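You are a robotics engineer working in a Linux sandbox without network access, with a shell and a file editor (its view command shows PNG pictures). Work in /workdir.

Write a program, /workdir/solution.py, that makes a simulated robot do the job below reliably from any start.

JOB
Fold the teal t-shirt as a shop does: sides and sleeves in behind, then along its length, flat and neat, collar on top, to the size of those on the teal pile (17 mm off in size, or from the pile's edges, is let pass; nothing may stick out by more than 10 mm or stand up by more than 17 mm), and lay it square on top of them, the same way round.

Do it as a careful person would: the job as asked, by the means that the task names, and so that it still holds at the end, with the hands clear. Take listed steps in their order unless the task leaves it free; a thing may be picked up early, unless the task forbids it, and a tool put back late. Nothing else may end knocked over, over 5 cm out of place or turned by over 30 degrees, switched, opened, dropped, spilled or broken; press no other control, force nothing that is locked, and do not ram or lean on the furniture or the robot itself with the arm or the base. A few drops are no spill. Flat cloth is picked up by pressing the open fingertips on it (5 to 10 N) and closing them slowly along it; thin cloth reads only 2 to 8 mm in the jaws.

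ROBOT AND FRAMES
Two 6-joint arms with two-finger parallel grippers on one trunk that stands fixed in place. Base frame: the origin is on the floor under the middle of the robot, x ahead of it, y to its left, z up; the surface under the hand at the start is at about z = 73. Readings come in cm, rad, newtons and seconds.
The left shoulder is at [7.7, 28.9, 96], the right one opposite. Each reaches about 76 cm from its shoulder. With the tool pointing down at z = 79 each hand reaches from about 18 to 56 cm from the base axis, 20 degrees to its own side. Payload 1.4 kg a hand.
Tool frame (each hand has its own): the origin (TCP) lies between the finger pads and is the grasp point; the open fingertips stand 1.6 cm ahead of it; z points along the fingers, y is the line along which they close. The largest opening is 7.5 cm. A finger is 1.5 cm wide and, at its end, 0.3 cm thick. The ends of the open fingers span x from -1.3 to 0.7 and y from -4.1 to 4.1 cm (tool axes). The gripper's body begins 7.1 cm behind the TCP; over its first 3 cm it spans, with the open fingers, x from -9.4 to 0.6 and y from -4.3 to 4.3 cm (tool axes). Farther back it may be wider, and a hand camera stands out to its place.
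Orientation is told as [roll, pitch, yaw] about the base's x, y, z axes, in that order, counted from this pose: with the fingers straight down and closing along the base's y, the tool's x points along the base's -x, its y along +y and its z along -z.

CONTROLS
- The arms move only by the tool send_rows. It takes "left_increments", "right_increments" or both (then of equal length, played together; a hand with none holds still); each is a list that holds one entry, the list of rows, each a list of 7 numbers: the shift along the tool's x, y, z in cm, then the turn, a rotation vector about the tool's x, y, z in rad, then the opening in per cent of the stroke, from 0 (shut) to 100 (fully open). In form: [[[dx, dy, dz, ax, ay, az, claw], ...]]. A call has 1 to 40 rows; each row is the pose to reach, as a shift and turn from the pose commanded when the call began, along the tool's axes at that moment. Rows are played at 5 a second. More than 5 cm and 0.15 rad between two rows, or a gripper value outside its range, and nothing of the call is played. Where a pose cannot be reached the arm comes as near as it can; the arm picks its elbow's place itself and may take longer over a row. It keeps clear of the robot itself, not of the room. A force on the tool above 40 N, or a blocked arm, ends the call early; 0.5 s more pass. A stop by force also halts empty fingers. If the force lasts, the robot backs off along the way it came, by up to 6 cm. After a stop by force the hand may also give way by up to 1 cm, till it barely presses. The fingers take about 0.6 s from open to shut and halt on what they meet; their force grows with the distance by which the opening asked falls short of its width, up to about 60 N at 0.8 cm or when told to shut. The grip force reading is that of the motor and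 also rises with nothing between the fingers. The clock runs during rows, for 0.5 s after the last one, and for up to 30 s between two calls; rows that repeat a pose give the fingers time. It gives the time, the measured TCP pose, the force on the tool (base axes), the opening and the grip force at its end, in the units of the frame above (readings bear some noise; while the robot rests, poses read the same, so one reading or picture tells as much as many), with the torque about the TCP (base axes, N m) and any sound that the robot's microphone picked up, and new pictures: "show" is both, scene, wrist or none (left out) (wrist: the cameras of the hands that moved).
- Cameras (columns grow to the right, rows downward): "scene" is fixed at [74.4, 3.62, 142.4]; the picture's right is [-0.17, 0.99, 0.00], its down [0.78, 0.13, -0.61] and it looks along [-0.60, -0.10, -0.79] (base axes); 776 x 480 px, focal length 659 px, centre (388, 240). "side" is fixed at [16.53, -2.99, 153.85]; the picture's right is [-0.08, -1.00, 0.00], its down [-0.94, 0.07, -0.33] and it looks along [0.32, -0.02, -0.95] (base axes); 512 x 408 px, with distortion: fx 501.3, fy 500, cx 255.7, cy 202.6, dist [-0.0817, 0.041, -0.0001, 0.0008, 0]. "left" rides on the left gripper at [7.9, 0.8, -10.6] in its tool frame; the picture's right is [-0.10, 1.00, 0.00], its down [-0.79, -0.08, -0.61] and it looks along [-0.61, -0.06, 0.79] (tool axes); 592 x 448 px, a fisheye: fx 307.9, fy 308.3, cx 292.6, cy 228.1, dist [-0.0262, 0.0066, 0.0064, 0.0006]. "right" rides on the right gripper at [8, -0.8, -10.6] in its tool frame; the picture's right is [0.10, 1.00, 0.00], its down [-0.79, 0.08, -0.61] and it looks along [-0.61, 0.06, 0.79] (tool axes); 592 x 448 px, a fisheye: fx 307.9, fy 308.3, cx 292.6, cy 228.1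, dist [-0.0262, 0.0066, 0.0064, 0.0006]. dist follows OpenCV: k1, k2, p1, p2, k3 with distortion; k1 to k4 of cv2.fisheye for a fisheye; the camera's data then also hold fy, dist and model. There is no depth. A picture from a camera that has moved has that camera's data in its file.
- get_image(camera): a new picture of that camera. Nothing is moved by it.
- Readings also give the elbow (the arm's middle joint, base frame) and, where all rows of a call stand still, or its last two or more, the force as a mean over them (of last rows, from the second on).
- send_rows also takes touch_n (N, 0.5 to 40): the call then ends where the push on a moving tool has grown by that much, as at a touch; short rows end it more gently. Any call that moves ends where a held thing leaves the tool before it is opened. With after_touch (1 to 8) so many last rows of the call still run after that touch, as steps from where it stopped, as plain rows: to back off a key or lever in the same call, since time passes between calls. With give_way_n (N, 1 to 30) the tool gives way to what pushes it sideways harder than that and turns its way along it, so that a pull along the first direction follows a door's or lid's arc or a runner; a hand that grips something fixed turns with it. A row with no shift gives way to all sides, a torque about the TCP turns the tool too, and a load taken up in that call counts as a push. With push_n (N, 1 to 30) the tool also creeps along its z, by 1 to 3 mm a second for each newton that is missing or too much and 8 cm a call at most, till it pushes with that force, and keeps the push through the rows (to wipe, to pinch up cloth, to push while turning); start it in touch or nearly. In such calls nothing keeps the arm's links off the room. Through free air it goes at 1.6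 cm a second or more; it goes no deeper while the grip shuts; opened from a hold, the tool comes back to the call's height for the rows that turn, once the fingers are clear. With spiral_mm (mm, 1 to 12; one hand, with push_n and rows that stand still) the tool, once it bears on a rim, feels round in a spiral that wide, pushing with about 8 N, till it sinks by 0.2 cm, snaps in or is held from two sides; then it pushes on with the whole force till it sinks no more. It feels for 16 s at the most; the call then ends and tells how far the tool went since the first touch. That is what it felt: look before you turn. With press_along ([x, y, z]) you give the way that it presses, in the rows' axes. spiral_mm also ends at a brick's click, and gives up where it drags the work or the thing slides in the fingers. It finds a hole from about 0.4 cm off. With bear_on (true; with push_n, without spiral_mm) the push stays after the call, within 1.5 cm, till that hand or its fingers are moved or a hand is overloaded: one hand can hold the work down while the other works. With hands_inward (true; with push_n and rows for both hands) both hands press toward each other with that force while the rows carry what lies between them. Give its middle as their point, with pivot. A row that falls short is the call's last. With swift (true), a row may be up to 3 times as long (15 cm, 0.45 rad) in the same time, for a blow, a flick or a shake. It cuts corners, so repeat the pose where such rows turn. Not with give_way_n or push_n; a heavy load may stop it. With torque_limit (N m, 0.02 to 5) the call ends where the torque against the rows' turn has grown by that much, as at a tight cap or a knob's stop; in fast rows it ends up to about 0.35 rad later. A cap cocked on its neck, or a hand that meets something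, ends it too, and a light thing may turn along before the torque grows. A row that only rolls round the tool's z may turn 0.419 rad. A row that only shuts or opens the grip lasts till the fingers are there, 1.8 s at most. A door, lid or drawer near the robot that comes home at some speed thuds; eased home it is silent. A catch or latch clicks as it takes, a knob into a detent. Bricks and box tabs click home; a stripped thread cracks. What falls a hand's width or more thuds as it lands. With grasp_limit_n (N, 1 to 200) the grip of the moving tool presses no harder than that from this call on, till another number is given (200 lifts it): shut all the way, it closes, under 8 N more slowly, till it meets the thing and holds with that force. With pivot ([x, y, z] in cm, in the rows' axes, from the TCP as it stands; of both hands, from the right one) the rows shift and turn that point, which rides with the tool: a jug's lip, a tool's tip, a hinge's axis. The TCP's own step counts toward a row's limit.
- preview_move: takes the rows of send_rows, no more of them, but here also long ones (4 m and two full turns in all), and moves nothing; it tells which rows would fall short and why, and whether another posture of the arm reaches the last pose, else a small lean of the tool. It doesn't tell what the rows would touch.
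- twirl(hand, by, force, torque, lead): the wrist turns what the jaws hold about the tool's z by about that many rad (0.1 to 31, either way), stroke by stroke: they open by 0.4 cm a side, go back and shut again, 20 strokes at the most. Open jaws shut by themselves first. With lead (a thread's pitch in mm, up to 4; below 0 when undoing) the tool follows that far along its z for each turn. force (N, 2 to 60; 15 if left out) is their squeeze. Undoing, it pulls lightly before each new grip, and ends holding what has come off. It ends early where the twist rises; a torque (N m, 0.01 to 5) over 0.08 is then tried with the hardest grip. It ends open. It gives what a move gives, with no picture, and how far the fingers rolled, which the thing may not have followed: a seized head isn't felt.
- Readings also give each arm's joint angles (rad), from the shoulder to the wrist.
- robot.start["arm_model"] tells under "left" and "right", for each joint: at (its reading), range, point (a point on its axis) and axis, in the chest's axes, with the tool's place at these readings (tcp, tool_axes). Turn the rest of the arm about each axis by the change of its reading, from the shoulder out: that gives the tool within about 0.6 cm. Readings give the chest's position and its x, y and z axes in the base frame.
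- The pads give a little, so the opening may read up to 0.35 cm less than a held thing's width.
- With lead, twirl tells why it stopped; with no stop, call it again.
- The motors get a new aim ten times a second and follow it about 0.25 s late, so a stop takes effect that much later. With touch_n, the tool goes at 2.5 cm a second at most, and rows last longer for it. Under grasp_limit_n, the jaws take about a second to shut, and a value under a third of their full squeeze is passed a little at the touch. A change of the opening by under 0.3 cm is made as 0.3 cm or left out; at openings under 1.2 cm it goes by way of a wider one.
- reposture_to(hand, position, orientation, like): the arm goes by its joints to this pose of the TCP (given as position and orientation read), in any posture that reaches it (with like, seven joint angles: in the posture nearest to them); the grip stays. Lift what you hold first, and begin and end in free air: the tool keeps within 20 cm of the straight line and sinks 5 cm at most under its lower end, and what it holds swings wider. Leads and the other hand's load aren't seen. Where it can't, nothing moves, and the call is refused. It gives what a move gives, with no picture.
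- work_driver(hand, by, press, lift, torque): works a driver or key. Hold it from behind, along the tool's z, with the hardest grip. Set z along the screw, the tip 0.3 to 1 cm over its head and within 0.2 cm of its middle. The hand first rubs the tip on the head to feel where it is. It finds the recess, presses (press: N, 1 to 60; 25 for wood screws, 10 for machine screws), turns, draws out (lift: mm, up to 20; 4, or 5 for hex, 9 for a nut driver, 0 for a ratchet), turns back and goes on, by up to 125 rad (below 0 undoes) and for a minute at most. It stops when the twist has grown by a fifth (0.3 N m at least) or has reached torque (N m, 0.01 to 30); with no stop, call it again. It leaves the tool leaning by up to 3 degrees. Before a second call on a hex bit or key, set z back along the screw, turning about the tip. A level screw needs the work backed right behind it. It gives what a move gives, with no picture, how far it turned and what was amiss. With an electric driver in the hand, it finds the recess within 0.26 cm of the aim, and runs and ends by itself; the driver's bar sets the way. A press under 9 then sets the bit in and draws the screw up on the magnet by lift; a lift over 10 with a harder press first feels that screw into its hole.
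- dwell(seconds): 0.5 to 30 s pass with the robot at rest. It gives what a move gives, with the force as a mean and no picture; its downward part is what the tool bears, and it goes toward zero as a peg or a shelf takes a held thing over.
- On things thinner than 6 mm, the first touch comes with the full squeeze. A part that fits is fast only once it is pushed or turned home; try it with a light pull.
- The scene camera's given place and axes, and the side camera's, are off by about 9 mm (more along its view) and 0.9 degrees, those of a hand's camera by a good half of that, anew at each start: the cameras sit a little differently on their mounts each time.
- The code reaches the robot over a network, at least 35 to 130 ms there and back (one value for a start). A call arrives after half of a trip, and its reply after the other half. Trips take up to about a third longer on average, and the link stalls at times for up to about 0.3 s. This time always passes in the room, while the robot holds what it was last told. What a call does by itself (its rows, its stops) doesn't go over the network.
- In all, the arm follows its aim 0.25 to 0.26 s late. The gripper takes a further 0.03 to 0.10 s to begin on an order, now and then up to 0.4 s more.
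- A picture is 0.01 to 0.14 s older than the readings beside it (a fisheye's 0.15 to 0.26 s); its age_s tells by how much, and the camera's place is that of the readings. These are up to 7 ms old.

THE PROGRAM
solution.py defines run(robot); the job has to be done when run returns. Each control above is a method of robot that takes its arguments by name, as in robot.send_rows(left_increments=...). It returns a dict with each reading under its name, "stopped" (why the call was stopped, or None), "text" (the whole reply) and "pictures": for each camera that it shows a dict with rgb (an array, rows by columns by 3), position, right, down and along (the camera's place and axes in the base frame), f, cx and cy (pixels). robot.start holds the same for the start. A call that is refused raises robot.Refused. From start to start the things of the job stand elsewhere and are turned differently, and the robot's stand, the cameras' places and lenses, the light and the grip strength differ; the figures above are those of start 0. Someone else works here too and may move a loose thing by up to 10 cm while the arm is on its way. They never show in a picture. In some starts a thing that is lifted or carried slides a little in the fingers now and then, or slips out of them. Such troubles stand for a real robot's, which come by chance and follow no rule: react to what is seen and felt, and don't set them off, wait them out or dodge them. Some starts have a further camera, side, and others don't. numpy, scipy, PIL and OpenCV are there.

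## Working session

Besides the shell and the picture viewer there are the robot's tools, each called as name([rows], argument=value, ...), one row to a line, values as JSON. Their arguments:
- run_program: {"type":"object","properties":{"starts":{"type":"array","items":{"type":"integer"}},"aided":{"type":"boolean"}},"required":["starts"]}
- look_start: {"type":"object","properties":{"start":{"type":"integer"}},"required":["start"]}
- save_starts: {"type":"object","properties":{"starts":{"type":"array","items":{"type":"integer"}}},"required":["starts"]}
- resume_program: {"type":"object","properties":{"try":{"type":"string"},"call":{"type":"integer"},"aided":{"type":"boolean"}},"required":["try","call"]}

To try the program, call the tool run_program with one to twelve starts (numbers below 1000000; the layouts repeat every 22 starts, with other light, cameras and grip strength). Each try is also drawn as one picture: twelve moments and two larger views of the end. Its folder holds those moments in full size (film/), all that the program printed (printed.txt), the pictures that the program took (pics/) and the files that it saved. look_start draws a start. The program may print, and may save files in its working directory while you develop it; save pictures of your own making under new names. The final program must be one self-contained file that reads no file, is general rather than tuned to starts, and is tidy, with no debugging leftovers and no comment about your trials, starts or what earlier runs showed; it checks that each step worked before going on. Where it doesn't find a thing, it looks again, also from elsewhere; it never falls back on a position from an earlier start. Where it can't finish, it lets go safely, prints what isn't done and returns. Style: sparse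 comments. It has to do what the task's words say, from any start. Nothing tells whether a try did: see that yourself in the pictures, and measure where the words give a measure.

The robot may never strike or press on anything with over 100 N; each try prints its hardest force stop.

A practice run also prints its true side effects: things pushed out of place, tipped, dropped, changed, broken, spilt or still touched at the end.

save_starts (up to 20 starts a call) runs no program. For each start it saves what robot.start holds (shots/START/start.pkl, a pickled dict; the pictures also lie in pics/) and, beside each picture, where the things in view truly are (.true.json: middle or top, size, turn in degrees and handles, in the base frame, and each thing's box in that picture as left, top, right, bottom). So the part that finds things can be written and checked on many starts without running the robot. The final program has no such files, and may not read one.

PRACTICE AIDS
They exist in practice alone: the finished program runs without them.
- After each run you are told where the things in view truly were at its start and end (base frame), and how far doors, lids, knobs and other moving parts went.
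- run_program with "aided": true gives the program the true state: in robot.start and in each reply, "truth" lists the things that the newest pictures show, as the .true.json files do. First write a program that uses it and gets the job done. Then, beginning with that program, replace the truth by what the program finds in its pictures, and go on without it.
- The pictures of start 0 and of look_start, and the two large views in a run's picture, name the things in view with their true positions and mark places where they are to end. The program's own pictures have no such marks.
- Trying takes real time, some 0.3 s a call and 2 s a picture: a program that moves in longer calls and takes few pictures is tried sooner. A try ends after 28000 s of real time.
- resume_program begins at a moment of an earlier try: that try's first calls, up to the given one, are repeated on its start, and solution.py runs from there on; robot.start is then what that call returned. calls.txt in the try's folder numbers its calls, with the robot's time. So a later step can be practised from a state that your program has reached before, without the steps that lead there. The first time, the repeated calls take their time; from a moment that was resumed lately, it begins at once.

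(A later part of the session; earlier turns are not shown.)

View /workdir/dev/m.png

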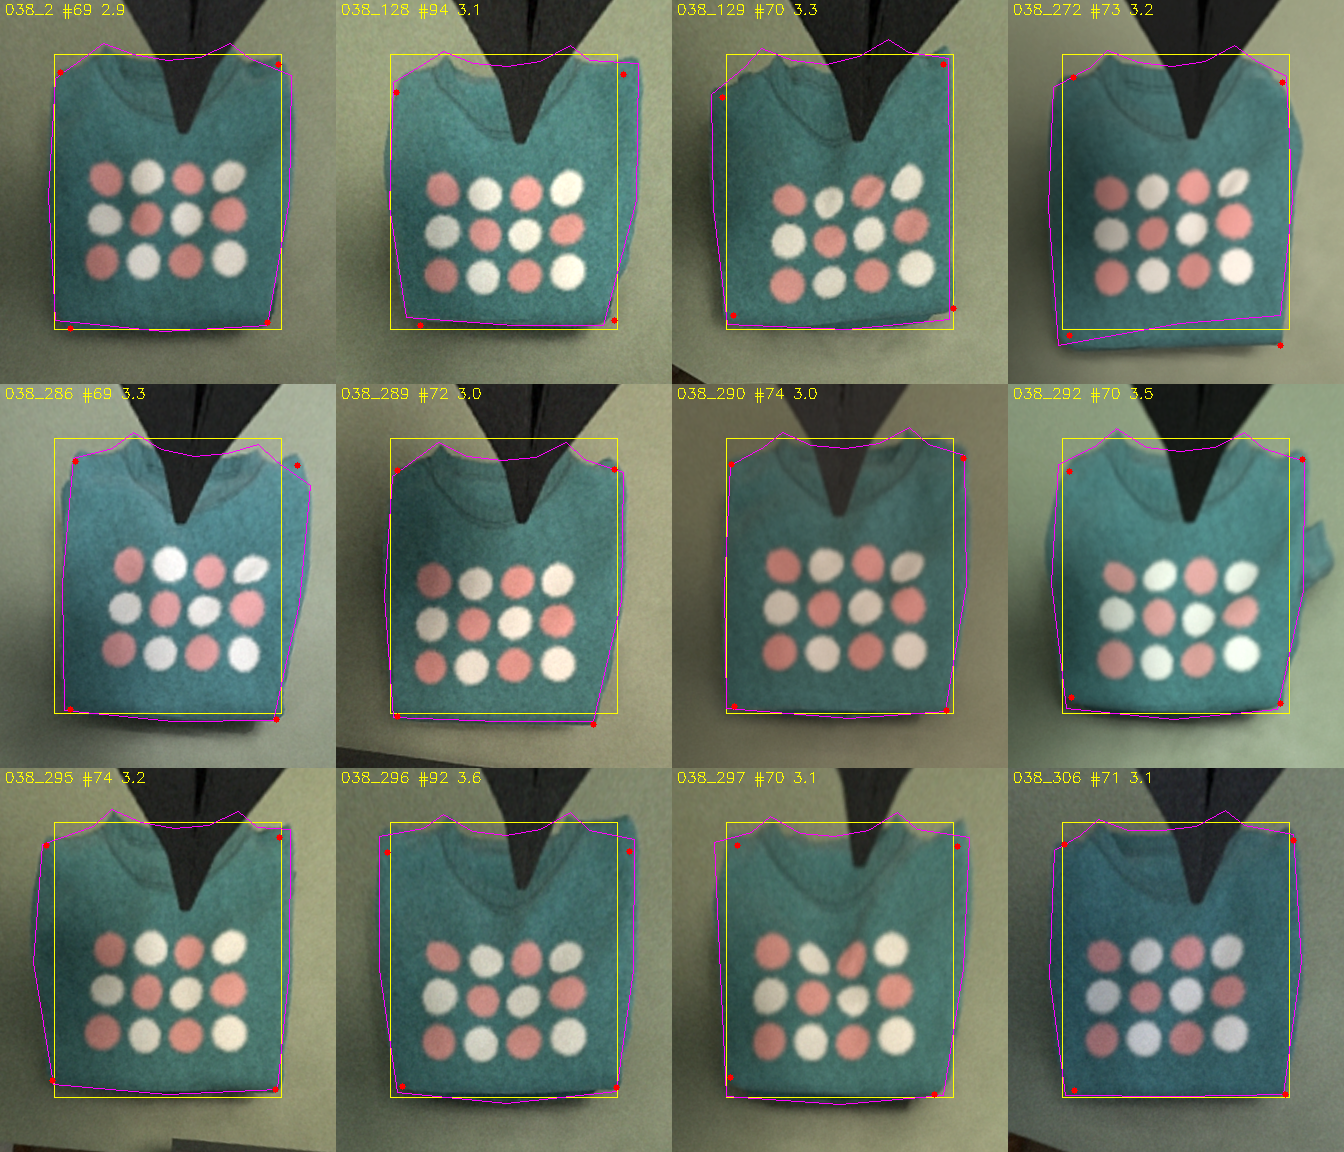

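```bash
cd /workdir && ls && wc -l src/* && cat mk.sh && cat src/a_head.py
```

```text
dev
log.txt
mk.sh
pics
runs
shots
solution.py
src
start0
tools_sheet.py
   342 src/a_head.py
   313 src/b_vision.py
   502 src/c_job.py
    80 src/dbg.py
     4 src/x0.py
    10 src/x1.py
    55 src/x10.py
    30 src/x11.py
    26 src/x12.py
    29 src/x13.py
    26 src/x14.py
     9 src/x2.py
    25 src/x3.py
    27 src/x4.py
   125 src/x5.py
    35 src/x6.py
    33 src/x7.py
    23 src/x8.py
    54 src/x9.py
   118 src/xb.py
  1866 total
#!/bin/bash
cd /workdir/src; cat a_head.py b_vision.py c_job.py dbg.py "$@" > ../solution.py
"""Fold the teal t-shirt as a shop does and lay it on the teal pile. Lengths in cm, forces in N."""
import re
from collections import namedtuple
from contextlib import suppress

import cv2
import numpy as np
from scipy.interpolate import PchipInterpolator
from scipy.ndimage import binary_dilation, map_coordinates
from scipy.optimize import least_squares, nnls

rad = np.radians
HANDS = ('left', 'right')
SIGN = {'left': 1, 'right': -1}
OTHER = {'left': 'right', 'right': 'left'}
UP = np.array([0., 0., 1.])
TABLE = 73.0

DOWN = np.diag([-1., 1., -1.])
TIP = np.array([0.35, 0., 1.6])
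CAMERA_END = np.array([8.9, 0., -13.8])
STAND_CORNER, STAND_MARGIN = np.array([16.2, 45., 85.9]), 2.5
STROKE = 7.5
HELD = 0.12
JOINTS = [0, 1, 3, 4, 5, 6]
FRICTION = rad([0.4, 1.5, 1.0, 1.15, 0.6, 0.9])
SAG = rad([0., -0.25, 0., 0., 0., 0.])
STIFFNESS = np.array([8000., 8000., 8000., 1000., 1000., 1000.])

# The shirt's own axes: u from the middle of the hem to the collar, v to the left.
NECK, MIDDLE, GYRATION = 43.4, 21.5, 15.5
HALF_WIDTH, HALF_LENGTH, PILE_HEIGHT = 9.45, 11.45, 4.2
CREASE, CENTRE, PACKET_HEIGHT, PACKET_GYRATION = 22.1, 33.55, 3., 8.
# Half outlines; each corner is u, v, how far each of these may be off, and the radius of the edge.
COLLAR = [(43.65, 6.9, .2, .2, .25), (45., 5.3, .2, .2, .25), (43.75, 2.8, .2, .2, .25), (NECK, 0., .2, .2, .25)]
OPEN = [(0., 0., .25, .1, .25), (0., 8.3, .25, .1, .25), (0., 16.65, .25, .5, .25), (8.8, 16.65, .1, .4, .25),
        (17.6, 16.65, .1, .3, .25), (26.4, 16.62, .2, .2, .25), (24.55, 20.3, .4, .4, .25),
        (34.15, 26.1, .4, .4, .25), (37.6, 20.3, .3, .2, .25), (40., 15.9, .2, .2, .25),
        (41.1, 13.4, .2, .2, .25)] + COLLAR
TUCKED = [(0., 0., .4, .1, .3), (0., HALF_WIDTH, .7, 1., .7), (10.5, HALF_WIDTH, .1, 1., .9),
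          (21., HALF_WIDTH, .1, 1., .9), (32., HALF_WIDTH, .1, 1., .9), (42.5, HALF_WIDTH, .6, 1., .6)] + COLLAR
DOUBLED = [(CREASE, 0., 1.5, .1, 1.8), (CREASE, HALF_WIDTH, 1.5, 1., 1.5), (32., HALF_WIDTH, .1, 1., 1.3),
           (42.5, HALF_WIDTH, .6, 1., 1.2)] + COLLAR
STAGES = {'flat': (OPEN, OPEN), 'half': (TUCKED, OPEN), 'strip': (TUCKED, TUCKED), 'packet': (DOUBLED, DOUBLED)}
# The print on a folded shirt, from the middle of that shirt.
DOTS = np.array([(u, v) for u in (-0.9, -4.3, -7.8) for v in (5.3, 1.85, -1.6, -5.15)])
DOT_DEPTHS = np.tile([0.35, 0.8, 0.85, 0.55], 3)
DOT_RADIUS = 1.4


class Setback(Exception):
    """A step did not work; the hands have to come clear and look again."""


class Impasse(Exception):
    """The job cannot be finished."""


def mat(v):
    return cv2.Rodrigues(np.asarray(v, float))[0]


def vec(R):
    return cv2.Rodrigues(np.ascontiguousarray(R))[0].ravel()


def unit(v):
    return np.asarray(v, float) / np.linalg.norm(v)


def level(v):
    return unit(np.asarray(v) * [1, 1, 0])


def blend(A, B, k):
    return A @ mat(vec(A.T @ B) * np.clip(k, 0, 1))


def tool(yaw=0., lean=(0., 0.)):
    """Fingers down, turned by yaw, with the wrist tipped toward the level vector lean (rad)."""
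    return mat([-lean[1], lean[0], 0]) @ mat(yaw * UP) @ DOWN


def clearance(R, gap):
    """How far the lowest corner of the fingertips lies under the point between them."""
    return -min((R @ [x, y, 0])[2] for x in (-0.5, 1.0) for y in (-gap / 2 - 0.1, gap / 2 + 0.1))


def curve(way, count):
    """Even steps along a smooth curve; the first two columns of way measure its length."""
    way = np.array(way, float)
    s = np.r_[0, np.cumsum(np.linalg.norm(np.diff(way[:, :2], axis=0), axis=1))]
    return PchipInterpolator(s, way)(np.linspace(0, s[-1], count + 1)[1:])


def pulls(spots, ways, gyration):
    """How sliding cloth shifts and turns (times its gyration) when spots off its middle are pulled in these ways."""
    return np.array([[np.cos(a), np.sin(a), (u * np.sin(a) - v * np.cos(a)) / gyration]
                     for u, v in spots for a in rad(ways)]).T


class Frame:
    """Level axes u and v; calling it gives a point in the base frame."""

    def __init__(self, origin, yaw):
        self.o, self.yaw = np.array(origin, float), yaw
        self.u = np.array([np.cos(yaw), np.sin(yaw), 0.])
        self.v = np.cross(UP, self.u)

    def __call__(self, u, v, z=0.):
        return self.o + np.multiply.outer(u, self.u) + np.multiply.outer(v, self.v) + np.multiply.outer(z, UP)

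    def local(self, points):
        return (points - self.o) @ np.c_[self.u, self.v]

    def at(self, u, v, z=0., turn=0.):
        return Frame(self(u, v, z), self.yaw + turn)

    def tool(self, ahead=0., left=0., turn=0.):
        return tool(self.yaw + rad(turn), rad(ahead) * self.u + rad(left) * self.v)

    def rolled(self, ahead, left):
        return mat(-rad(left) * self.u) @ self.tool(ahead)

    def slid(self, twist):
        yaw = self.yaw + twist[2] / GYRATION
        middle = self(MIDDLE, 0) + mat((self.yaw + yaw) / 2 * UP) @ [twist[0], twist[1], 0]
        return Frame(Frame(middle, yaw)(-MIDDLE, 0), yaw)

    def twist_to(self, other):
        shift = (other(MIDDLE, 0) - self(MIDDLE, 0)) @ mat((self.yaw + other.yaw) / 2 * UP)
        return np.r_[shift[:2], GYRATION * (other.yaw - self.yaw)]


Step = namedtuple('Step', 'tip R gap push', defaults=(None, None, None, 0.))


class Arm:
    """An arm's kinematics and camera, with what is known of the errors of its readings."""

    def __init__(self, hand, start):
        model, chest = start['arm_model'][hand], np.array(start['chest position'])
        self.at = np.array(model['at'])[JOINTS]
        self.low, self.high = np.array(model['range'])[JOINTS].T
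        self.points = np.array(model['point'])[JOINTS] + chest
        self.axes = np.array([unit(a) for a in np.array(model['axis'])[JOINTS]])
        self.R0 = mat(vec(np.array(model['tool_axes']).T @ DOWN)) @ DOWN
        self.tip0 = np.array(model['tcp']) + chest + self.R0 @ TIP
        self.q, self.aim, self.gap = self.at.copy(), self.at.copy(), start[hand + '_width']
        self.shift, self.twist = np.zeros(3), np.zeros(6)
        self.lag, self.load = np.zeros(6), np.zeros(6)
        self.goal = Step(*self.pose(), self.gap)
        picture = start['pictures'][hand]
        self.lens = self.R0.T @ (picture['position'] - self.tip0)
        self.lens_axes = self.R0.T @ np.c_[picture['right'], picture['down'], picture['along']]
        self.align_camera(picture)

    def chain(self, q):
        R, t, points, axes = np.eye(3), np.zeros(3), [], []
        for point, axis, angle in zip(self.points, self.axes, q - self.at):
            points.append(R @ point + t)
            axes.append(R @ axis)
            turn = mat(axis * angle)
            t, R = t + R @ (point - turn @ point), R @ turn
        return R @ self.tip0 + t, R @ self.R0, np.array(points), np.array(axes)

    def pose(self):
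        return self.chain(self.q)[0] + self.shift, self.chain(self.q + self.twist)[1]

    def solve(self, tip, R, q):
        """The joint angles nearest to a pose, and what is left of the error."""
        low, high = self.low + 0.04, self.high - 0.04
        low[2] = 0.4
        for _ in range(60):
            now, _, points, axes = self.chain(q)
            J = np.vstack([np.cross(axes, now - points).T, 3 * axes.T])
            error = np.r_[tip - now - self.shift, 3 * vec(R @ self.chain(q + self.twist)[1].T)]
            step = J.T @ np.linalg.solve(J @ J.T + 0.3 * np.eye(6), error)
            stuck = ((q <= low) & (step < 0)) | ((q >= high) & (step > 0))
            if stuck.any():
                J = J * ~stuck
                step = J.T @ np.linalg.solve(J @ J.T + 0.3 * np.eye(6), error)
            if np.abs(step).max() < 1e-4:
                break
            q = np.clip(q + step * min(1, 0.3 / np.abs(step).max()), low, high)
        return q, np.linalg.norm(error)

    def joints(self, step, q):
        """The joint angles for a step, moved ahead as far as the camera needs to clear the robot's stand."""
        q = self.solve(step.tip, step.R, q)[0]
        tip, R = self.chain(q)[:2]
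        x, y, z = np.abs(tip + R @ CAMERA_END) - STAND_CORNER
        ahead = np.sqrt(STAND_MARGIN ** 2 - max(z, 0) ** 2) - x if y < 0 and z < STAND_MARGIN else 0
        return self.solve(step.tip + [ahead, 0, 0], step.R, q)[0] if ahead > 0 else q

    def outward(self, tip):
        return level(tip - self.points[0])

    def reaches(self, tip, R, spare):
        return self.solve(tip + spare * self.outward(tip), R, self.at)[1] < 0.01

    def least(self, tip, posture, least=0, most=45, spare=1.5):
        """The first angle from least to most for whose posture the arm reaches tip."""
        return next((t for t in range(least, most, 3) if self.reaches(tip, posture(t), spare)), most)

    def leaning(self, tip, posture, *limits, **spare):
        return posture(self.least(tip, posture, *limits, **spare))

    def align_camera(self, picture):
        """Correct the camera's place on the hand by where it sees the open fingertips."""
        tips = np.array([[0.35, y, 0] for y in (-self.gap / 2 - 0.17, self.gap / 2 + 0.17)])

        def expected(d):
            return pixels(picture, (tips - self.lens - d[:3]) @ mat(d[3:]) @ self.lens_axes)

        seen = [fingertip(picture['rgb'], near, side) for near, side in zip(expected(np.zeros(6)), (1, -1))]
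        if all(s is not None for s in seen):
            d = least_squares(lambda d: np.r_[(expected(d) - seen).ravel() / 0.7, d[:3] / 0.3, d[3:] / 0.005],
                              np.zeros(6)).x
            self.lens, self.lens_axes = self.lens + d[:3], mat(d[3:]) @ self.lens_axes

    def adopt(self, view):
        """Take over the hand's pose as a fit has found it; the height stays as the joints read it."""
        tip = self.chain(view.q)[0]
        ray = view.R @ view.lens
        k = (tip[2] - view.tip[2]) * ray[2] / (ray[2] ** 2 + 25)
        twist = np.zeros(6)
        for _ in range(4):
            _, R, _, axes = self.chain(view.q + twist)
            twist[3:] += np.linalg.solve(axes[3:].T, vec(view.R @ R.T))
        self.errors = (view.tip + k * ray - tip) * [1, 1, 0], twist, view.lens * (1 - k)

    @property
    def errors(self):
        return self.shift, self.twist, self.lens

    @errors.setter
    def errors(self, errors):
        self.shift, self.twist, self.lens = errors
        self.goal = Step(*self.pose(), self.goal.gap)

    def line(self, way, stride=3., turn=0.11):
        """Even steps from the present goal through the steps of way, whose empty fields stay as they are."""
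        last, path = self.goal, []
        for step in way:
            step = Step(*(old if new is None else new for old, new in zip(last, step)))
            move, spin = step.tip - last.tip, vec(last.R.T @ step.R)
            count = int(max(1, np.ceil(max(np.linalg.norm(move) / stride, np.linalg.norm(spin) / turn,
                                           abs(step.gap - last.gap) / 1.875, (step.push - last.push) / 1.8))))
            path += [Step(last.tip + k * move, last.R @ mat(k * spin), last.gap + k * (step.gap - last.gap),
                          last.push + k * (step.push - last.push)) for k in np.arange(1, count + 1) / count]
            last = step
        return path

    def rows(self, path):
        """Rows for send_rows that lead the soft joints by their friction, their sag and the push asked for."""
        tip0, R0 = self.chain(self.aim)[:2]
        if self.goal.push > 0:
            q = self.joints(self.goal, self.q)
        else:
            q = self.q
            self.lag = np.clip(self.aim - q - SAG - self.load, -1.3 * FRICTION, 1.3 * FRICTION)
        rows = []
        for step in path:
            before, q = q, self.joints(step, q)
            way = np.sign(q - before)
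            lag = way * np.maximum(FRICTION, self.lag * way)
            self.lag = self.lag + (lag - self.lag) * (1 - np.exp(-np.abs(q - before) / rad(0.25)))
            tip, _, points, axes = self.chain(q)
            self.load = -step.push * np.cross(axes, tip - points)[:, 2] / STIFFNESS
            self.aim = np.clip(q + SAG + self.lag + self.load, self.low + 0.01, self.high - 0.01)
            tip, R = self.chain(self.aim)[:2]
            opening = np.clip(100 * step.gap / STROKE, 0, 100)
            rows.append(np.r_[R0.T @ (tip - R @ TIP - tip0 + R0 @ TIP), vec(R0.T @ R), opening])
        self.goal = path[-1]
        return np.array(rows)

    def back(self, distance):
        return Step(self.goal.tip - distance * self.goal.R[:, 2])

    def halt(self):
        self.aim, self.load = self.q.copy(), np.zeros(6)
        self.goal = Step(*self.pose(), self.goal.gap)

    def settle(self):
        """In free air, tell from the joints where their aim lies."""
        self.aim = self.q + SAG + self.lag


def is_swift(rows):
    rows = np.vstack([np.zeros(7), rows])
    return any(np.linalg.norm(b[:3] - a[:3]) > 4.95 or np.linalg.norm(vec(mat(a[3:6]).T @ mat(b[3:6]))) > 0.148
               for a, b in zip(rows, rows[1:]))


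class Hands:
    def __init__(self, robot):
        self.robot = robot
        self.arms = {h: Arm(h, robot.start) for h in HANDS}

    def __getitem__(self, hand):
        return self.arms[hand]

    def send(self, paths, options):
        rows = {h: self[h].rows(path) for h, path in paths.items()}
        if any(is_swift(r) for r in rows.values()):
            options = dict(options, swift=True)
        try:
            reply = self.robot.send_rows(**{h + '_increments': [r.tolist()] for h, r in rows.items()}, **options)
        except self.robot.Refused as refusal:
            reply = {**self.robot.dwell(seconds=0.5), 'stopped': str(refusal)}
        for h, arm in self.arms.items():
            arm.q, arm.gap = np.array(reply[h + '_joint angles'])[JOINTS], reply[h + '_width']
        return reply

    def play(self, paths, look=False, holding=(), burst=20, **options):
        """Play the hands' paths together, burst rows a call at most; with look, return their views at the end."""
        count = max(map(len, paths.values()))
        paths = {h: path + path[-1:] * (count - len(path)) for h, path in paths.items()}
        done, burst = 0, int(np.ceil(count / np.ceil(count / burst)))
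        while done < count:
            if look and count - done <= burst:
                options['show'] = 'wrist'
            reply = self.send({h: path[done:done + burst] for h, path in paths.items()}, options)
            stop = reply['stopped'] or ('out of reach' in reply['text'] and 'a pose was out of reach')
            if stop:
                for h in paths:
                    self[h].halt()
                if 'left the tool' not in stop:
                    raise Setback(stop)
            if any(self[h].gap < HELD for h in holding):
                raise Setback('the cloth is not in the fingers')
            row = re.search(r'row (\d+)', stop) if stop else None
            done += burst if not stop else max(1, int(row.group(1)) - 1) if row else 1
        if look:
            return [View(reply['pictures'][h], self[h]) for h in paths]

    def go(self, ways, stride=3., turn=0.11, rest=0, **options):
        paths = {h: self[h].line(way, stride, turn) for h, way in ways.items()}
        return self.play({h: path + path[-1:] * rest for h, path in paths.items()}, **options)
```

```bash
cd /workdir && cat src/b_vision.py
```

```text
def pixels(picture, points):
    """Where points given in a fisheye camera's own axes lie in its picture."""
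    x, y, z = np.moveaxis(points, -1, 0)
    r = np.hypot(x, y) + 1e-9
    angle = np.minimum(np.arctan2(r, z), 1.5)
    scale = angle * np.polyval(np.r_[picture['dist'][3::-1], 1], angle ** 2) / r
    return np.stack([picture['cx'] + picture['f'] * x * scale, picture['cy'] + picture['fy'] * y * scale], -1)


def peak(score):
    """Column, row and height of the highest inner point of an array, between the cells."""
    row, col = np.add(np.unravel_index(score[1:-1, 1:-1].argmax(), np.subtract(score.shape, 2)), 1)

    def between(a, b, c):
        return np.clip((a - c) / (2 * (a - 2 * b + c) - 1e-9), -1, 1)

    return (col + between(*score[row, col - 1:col + 2]), row + between(*score[row - 1:row + 2, col]),
            score[row, col])


def fingertip(rgb, near, side, reach=26):
    corners = np.array([(-2, 1.5), (0, 0), (2.5, 0.5), (6.5, 16), (8, 50), (-33, 50), (-26, 38)])
    wedge = np.zeros((256, 240), np.uint8)
    cv2.fillPoly(wedge, [((corners * [side, 1] + [30.5, 14.5]) * 4 - 0.5).round().astype(np.int32)], 255)
    wedge = cv2.resize(wedge, (60, 64), interpolation=cv2.INTER_AREA).astype(np.float32)
    wedge = cv2.GaussianBlur(wedge, (0, 0), 0.8)[4:44, 8:52]
    x, y = near.round().astype(int)
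    dark = -np.log(rgb[y - 10 - reach:y + 30 + reach, x - 22 - reach:x + 22 + reach, 1].astype(np.float32) + 8)
    col, row, score = peak(cv2.matchTemplate(dark, wedge, cv2.TM_CCOEFF_NORMED))
    return np.array([x + col - reach, y + row - reach]) if score > 0.7 else None


class View:
    """A hand camera's picture, sorted by colour, with the pose of the hand that took it."""

    def __init__(self, picture, arm):
        self.picture, self.arm, self.q = picture, arm, arm.q.copy()
        self.tip, self.R = arm.pose()
        self.lens, self.moved, self.agreement = arm.lens, np.zeros(6), 0.
        red, green, blue = np.moveaxis(cv2.GaussianBlur(picture['rgb'].astype(np.float32), (0, 0), 0.8) + 3, -1, 0)
        tint, cool = np.log(green / red), np.log(blue / green)
        top = ground((20, 76), (-46, 66), TABLE, 0.7)
        t, c, g = (self.on(image, top) for image in (tint, cool, green))
        top = (t - c > 0.1) & (c < -0.06) & (c > -0.45) & (t > -0.2) & (t < 0.25) & (g > 35)
        t, c, g = (np.median(x[top]) for x in (t, c, g)) if top.any() else (0.05, -0.2, 120)
        self.tint, cool, self.red = tint - t, cool - c, np.log(red)
        self.teal = (self.tint > 0.19) & (cool > 0.03) & (green > 18)
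        self.table = (np.abs(self.tint) < 0.1) & (np.abs(cool) < 0.085) & (green > 22)
        self.lit = self.table & (green > 0.4 * g)
        self.print = (self.tint < 0.19) & (cool > 0.06) & (red > 0.4 * g)

    @property
    def eye(self):
        return self.tip + self.R @ self.lens

    def project(self, points):
        return pixels(self.picture, (points - self.eye) @ self.R @ self.arm.lens_axes)

    def sample(self, image, at, order=1):
        return map_coordinates(image.astype(np.float32), [at[..., 1], at[..., 0]], order=order, cval=0)

    def on(self, image, points):
        return self.sample(image, self.project(points))

    def move(self, step):
        self.tip, self.R, self.moved = self.tip + step[:3], mat(step[3:]) @ self.R, self.moved + step


class Shape:
    """Corners in a frame, each free to give a little, and the points between them that a camera can see."""

    def __init__(self, frame, nominal, give, mix):
        self.frame, self.nominal, self.give, self.mix = frame, nominal, give, mix
        self.offset = np.zeros_like(nominal)

    @property
    def corners(self):
        return self.nominal + self.offset

    def move(self, step):
        self.frame = Frame(self.frame.o + [step[0], step[1], 0], self.frame.yaw + step[2])
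        self.offset = self.offset + step[3:].reshape(2, -1).T

    def fit(self, views, reaches, doubt=(0.4, 1.5)):
        """Adjust the shape and the hands' poses (in doubt by so many cm and degrees) to what the views show."""
        size = 3 + self.offset.size
        spread = np.r_[10., 10., 0.3, self.give.T.ravel(), np.tile(np.repeat([doubt[0], rad(doubt[1])], 3), len(views))]
        for reach in reaches:
            matches = [self.match(view, reach) for view in views]
            for _ in range(3):
                normal = np.diag(spread ** -2.)
                pull = np.concatenate([np.zeros(3), self.offset.T.ravel()] + [v.moved for v in views]) / spread ** 2
                for i, (view, (index, seen, across)) in enumerate(zip(views, matches)):
                    points = self.points(view)[index]
                    miss, *nudged = (((view.project(points + d) - seen) * across).sum(1)
                                     for d in np.vstack([np.zeros(3), 0.01 * np.eye(3)]))
                    slope = (np.stack(nudged, 1) - miss[:, None]) / 0.01
                    J = np.zeros((len(index), len(spread)))
                    J[:, :size] = np.c_[slope[:, :2], np.cross(points - self.frame.o, slope)[:, 2],
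                                        (slope @ self.frame.u)[:, None] * self.mix[index],
                                        (slope @ self.frame.v)[:, None] * self.mix[index]]
                    J[:, size + 6 * i:size + 6 * i + 6] = -np.c_[slope, np.cross(points - view.tip, slope)]
                    weight = 1 / ((reach / 6 + 0.3) ** 2 + 0.06 ** 2 * (slope ** 2).sum(1) + miss ** 2)
                    normal += J.T @ (weight[:, None] * J)
                    pull += J.T @ (weight * miss)
                step = -np.linalg.solve(normal, pull)
                self.move(step[:size])
                for view, part in zip(views, step[size:].reshape(-1, 6)):
                    view.move(part)
        for view in views:
            view.agreement = self.agreement(view)
        return self


class Outline(Shape):
    """The shirt's outline at one of the STAGES."""

    def __init__(self, stage, frame):
        left, right = STAGES[stage]
        table = np.array(left + [(u, -v, *rest) for u, v, *rest in right[-2:0:-1]])
        self.stage, count, mix, self.side = stage, len(table), [], []
        for i in range(count):
            parts = max(1, round(np.linalg.norm(table[(i + 1) % count, :2] - table[i, :2])))
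            for k in (np.arange(parts) + 0.5) / parts:
                mix.append((1 - k) * np.eye(count)[i] + k * np.eye(count)[(i + 1) % count])
                self.side.append(i)
        super().__init__(frame, table[:, :2], table[:, 2:4], np.array(mix))
        self.radius = (self.mix @ table[:, 4])[:, None]
        self.used = np.ones(len(mix), bool)

    def normals(self):
        along = (np.roll(self.corners, -1, 0) - self.corners)[self.side]
        along /= np.linalg.norm(along, axis=1)[:, None]
        return np.outer(along[:, 0], self.frame.v) - np.outer(along[:, 1], self.frame.u)

    def points(self, view):
        """Where the lines of sight graze the rounded edge."""
        out = self.normals()
        core = self.frame(*(self.mix @ self.corners).T) + self.radius * (UP - out)
        across, down = ((core - view.eye) * out).sum(1)[:, None], (core - view.eye)[:, 2:]
        return core + self.radius * (across * UP - down * out) / np.hypot(across, down)

    def across(self, view):
        points, out = self.points(view), self.normals()
        at = view.project(points)
        along = view.project(points + 0.1 * np.cross(out, UP)) - at
        across = np.c_[along[:, 1], -along[:, 0]] / (np.linalg.norm(along, axis=1)[:, None] + 1e-9)
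        return at, across * np.sign(((view.project(points + 0.1 * out) - at) * across).sum(1))[:, None]

    def match(self, view, reach):
        """The nearest steps from teal to table, across the outline."""
        at, across = self.across(view)
        s = np.arange(-reach - 4., reach + 5.)
        line = at[:, None] + s[None, :, None] * across[:, None]
        tint, teal, table = view.sample(view.tint, line), *(view.sample(m, line, 0) > 0 for m in (view.teal, view.table))
        edge = teal[:, 1:-7] & teal[:, 2:-6] & teal[:, 4:-4] & ~teal[:, 5:-3] & table[:, 7:-1] & table[:, 8:]
        index = np.flatnonzero(edge.any(1) & self.used)
        k = np.where(edge[index], np.abs(s[4:-4]), np.inf).argmin(1) + 4
        near = tint[index[:, None], k[:, None] + np.arange(-3, 5)]
        inside, outside = near[:, :2].mean(1)[:, None], near[:, 6:].mean(1)[:, None]
        offset = s[k] - 1.5 + np.clip((near[:, 2:6] - outside) / (inside - outside + 1e-6), 0, 1).sum(1)
        return index, at[index] + offset[:, None] * across[index], across[index]

    def agreement(self, view):
        """The share of the outline in sight that lies on an edge."""
        at, across = self.across(view)
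        clear = self.used.copy()
        for s in (-12, -6, 6, 12):
            clear &= view.sample(view.teal | view.lit, at + s * across, 0) > 0
        return clear[self.match(view, 6)[0]].sum() / (clear.sum() + 3)

    def edge(self, u, sign):
        """How far to one side the outline lies at u, below the sleeves."""
        corners = self.corners[(self.nominal[:, 1] * sign > 9) & (self.nominal[:, 1] * sign < 17)]
        corners = corners[corners[:, 0].argsort()]
        return sign * np.interp(u, *corners.T)

    def axis(self, near, far):
        """The frame midway between the sides, from u = near to far."""
        u = np.linspace(near, far, 7)
        slope, v = np.polyfit(u, (self.edge(u, 1) - self.edge(u, -1)) / 2, 1)
        return Frame(self.frame(0, v), self.frame.yaw + np.arctan(slope))

    def middle(self):
        """The frame at the middle of the folded shirt."""
        axis = self.axis(CREASE, 42)
        return axis.at((self.end(axis, 0) + axis.local(self.neck())[0] + CENTRE + HALF_LENGTH - NECK) / 2, 0)

    def end(self, frame, v):
        """Where the near end lies along a frame, at v."""
        corners = frame.local(self.frame(*self.corners[self.nominal[:, 0] == self.nominal[0, 0]].T))
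        corners = corners[corners[:, 1].argsort()]
        return np.interp(v, corners[:, 1], corners[:, 0])

    def neck(self):
        return self.frame(*self.offset[self.nominal[:, 0] >= NECK].mean(0) + [NECK, 0])

    def near(self, u, v):
        """How far the outline has given next to a point."""
        return (self.mix @ self.offset)[np.linalg.norm(self.mix @ self.nominal - [u, v], axis=1).argmin()]


class Print(Shape):
    """The dots on a folded shirt."""

    def __init__(self, frame):
        super().__init__(frame, DOTS, np.full(DOTS.shape, 0.03), np.eye(len(DOTS)))

    def points(self, view):
        return self.frame(*self.corners.T, -DOT_DEPTHS)

    def match(self, view, reach, cell=0.1):
        half = round(1.25 * DOT_RADIUS / cell)
        r = np.hypot(*np.mgrid[-half:half + 1, -half:half + 1]) * cell
        disc = cv2.GaussianBlur((r < DOT_RADIUS).astype(np.float32), (0, 0), 1.5)
        span = half + round(min(1.6, 0.4 + reach / 10) / cell)
        v, u = np.meshgrid(*[np.arange(-span, span + 1) * cell] * 2)
        index, seen = [], []
        for i, dot in enumerate(self.points(view)):
            patch = Frame(dot, self.frame.yaw)
            at = view.project(patch(u, v))
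            col, row, score = peak(cv2.matchTemplate(view.sample(view.red, at), disc, cv2.TM_CCOEFF_NORMED))
            around = np.s_[round(row):round(row) + 2 * half + 1, round(col):round(col) + 2 * half + 1]
            if score > 0.7 and view.sample(view.teal | view.print, at[around]).mean() > 0.85:
                index += [i, i]
                seen += [view.project(patch((row + half - span) * cell, (col + half - span) * cell))] * 2
        return np.array(index, int), np.reshape(seen, (-1, 2)), np.tile(np.eye(2), (len(index) // 2, 1))

    def agreement(self, view):
        return len(self.match(view, 2)[0]) / DOTS.size


def polygon(corners, yaw, half, cell):
    """A mask with x down and y across whose middle cell is the origin of the corners."""
    mask = np.zeros((2 * half + 1, 2 * half + 1), np.uint8)
    at = Frame(np.zeros(3), yaw)(*np.transpose(corners))[:, 1::-1] / cell + half
    cv2.fillPoly(mask, [(at * 16).round().astype(np.int32)], 255, cv2.LINE_AA, 4)
    return mask.astype(np.float32) / 255


def ground(xs, ys, z, cell):
    x, y = np.meshgrid(np.arange(*xs, cell), np.arange(*ys, cell), indexing='ij')
    return np.dstack([x, y, np.full(x.shape, z)])


def cloth_map(views, grid, pile):
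    """1 where the views show teal and -1 where they show the table, and the print; the pile is left out."""
    teal, table, dots = (sum(v.on(getattr(v, name), grid) for v in views) for name in ('teal', 'lit', 'print'))
    apart = (np.abs(pile.local(grid)) > [HALF_LENGTH + 3, HALF_WIDTH + 3]).any(-1)
    return (teal - table) / np.maximum(teal + table, 1) * apart, dots / len(views) * apart


def box(near, far, half):
    return np.array([(near, half), (far, half), (far, -half), (near, -half)])


def search(grid, yaws, layers):
    """The best score and frame; layers(yaw) gives pairs of a map over the grid and a mask to lay on it."""
    found = []
    for yaw in yaws:
        score = sum(cv2.filter2D(image.astype(np.float32), -1, mask, borderType=cv2.BORDER_CONSTANT)
                    for image, mask in layers(yaw))
        at = np.unravel_index(score.argmax(), score.shape)
        found.append((score[at], Frame(grid[at], yaw)))
    return max(found, key=lambda pair: pair[0])


def find_shirt(views, pile, stages=STAGES):
    """The stage and place that cover most teal and least table; the print tells a folded shirt's way round."""
    grid = ground((5, 95), (-55, 70), TABLE + 1, 1.)
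    cloth, dots = cloth_map(views, grid, pile)
    best, shirt = 200, None
    for stage in stages:
        folded = stage == 'packet'
        middle = CENTRE if folded else MIDDLE
        corners = Outline(stage, None).nominal - [middle, 0]

        def layers(yaw):
            yield cloth, polygon(corners, yaw, 31, 1.)
            if folded:
                yield dots, polygon(box(-10, 1, 7), yaw, 15, 1.) - polygon(box(1, 12, 7), yaw, 15, 1.)

        score, frame = search(grid, rad(np.arange(-180, 180, 4) if folded else np.arange(-48, 49, 3)), layers)
        if score > best:
            best, shirt = score, Outline(stage, frame.at(-middle, 0, -1))
    return shirt


def misfit(shirt, views, pile):
    """The area of cloth outside the outline and of bare table inside it."""
    local = ground((-12, 58), (-35, 35), 0., 0.5)
    cloth, _ = cloth_map(views, shirt.frame(local[..., 0], local[..., 1], 0.5), pile)
    inside = polygon(shirt.corners - [23, 0], 0., 70, 0.5)[:-1, :-1] > 0.5
    outside, inside = (~binary_dilation(m, iterations=4) for m in (inside, ~inside))
    return 0.25 * ((cloth[outside] > 0.9).sum() + (cloth[inside] < -0.9).sum())


def find_print(view, near, radius, turn):
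    """The middle of a folded shirt's top, if its print is seen within radius and turn (degrees) of the frame near."""
    cell, span = 0.5, np.array([-1, 1]) * (radius + 12)
    grid = ground(near.o[0] + span, near.o[1] + span, near.o[2] - DOT_DEPTHS.mean(), cell)
    teal, table, dots = (view.on(m, grid) for m in (view.teal, view.table, view.print))
    ring = DOT_RADIUS * np.array([(np.cos(a), np.sin(a)) for a in np.arange(12) * np.pi / 6])

    def layers(yaw):
        spots = sum(polygon(dot + ring, yaw, 30, cell) for dot in DOTS)
        plain = polygon(box(1 - HALF_LENGTH, HALF_LENGTH - 1, HALF_WIDTH - 1), yaw, 30, cell) - spots
        return (dots - teal, spots / spots.sum()), (teal - table - dots, plain / plain.sum())

    score, frame = search(grid, near.yaw + rad(np.arange(-turn, turn + 1, 3)), layers)
    return frame.at(0, 0, DOT_DEPTHS.mean()) if score > 0.8 else None
```

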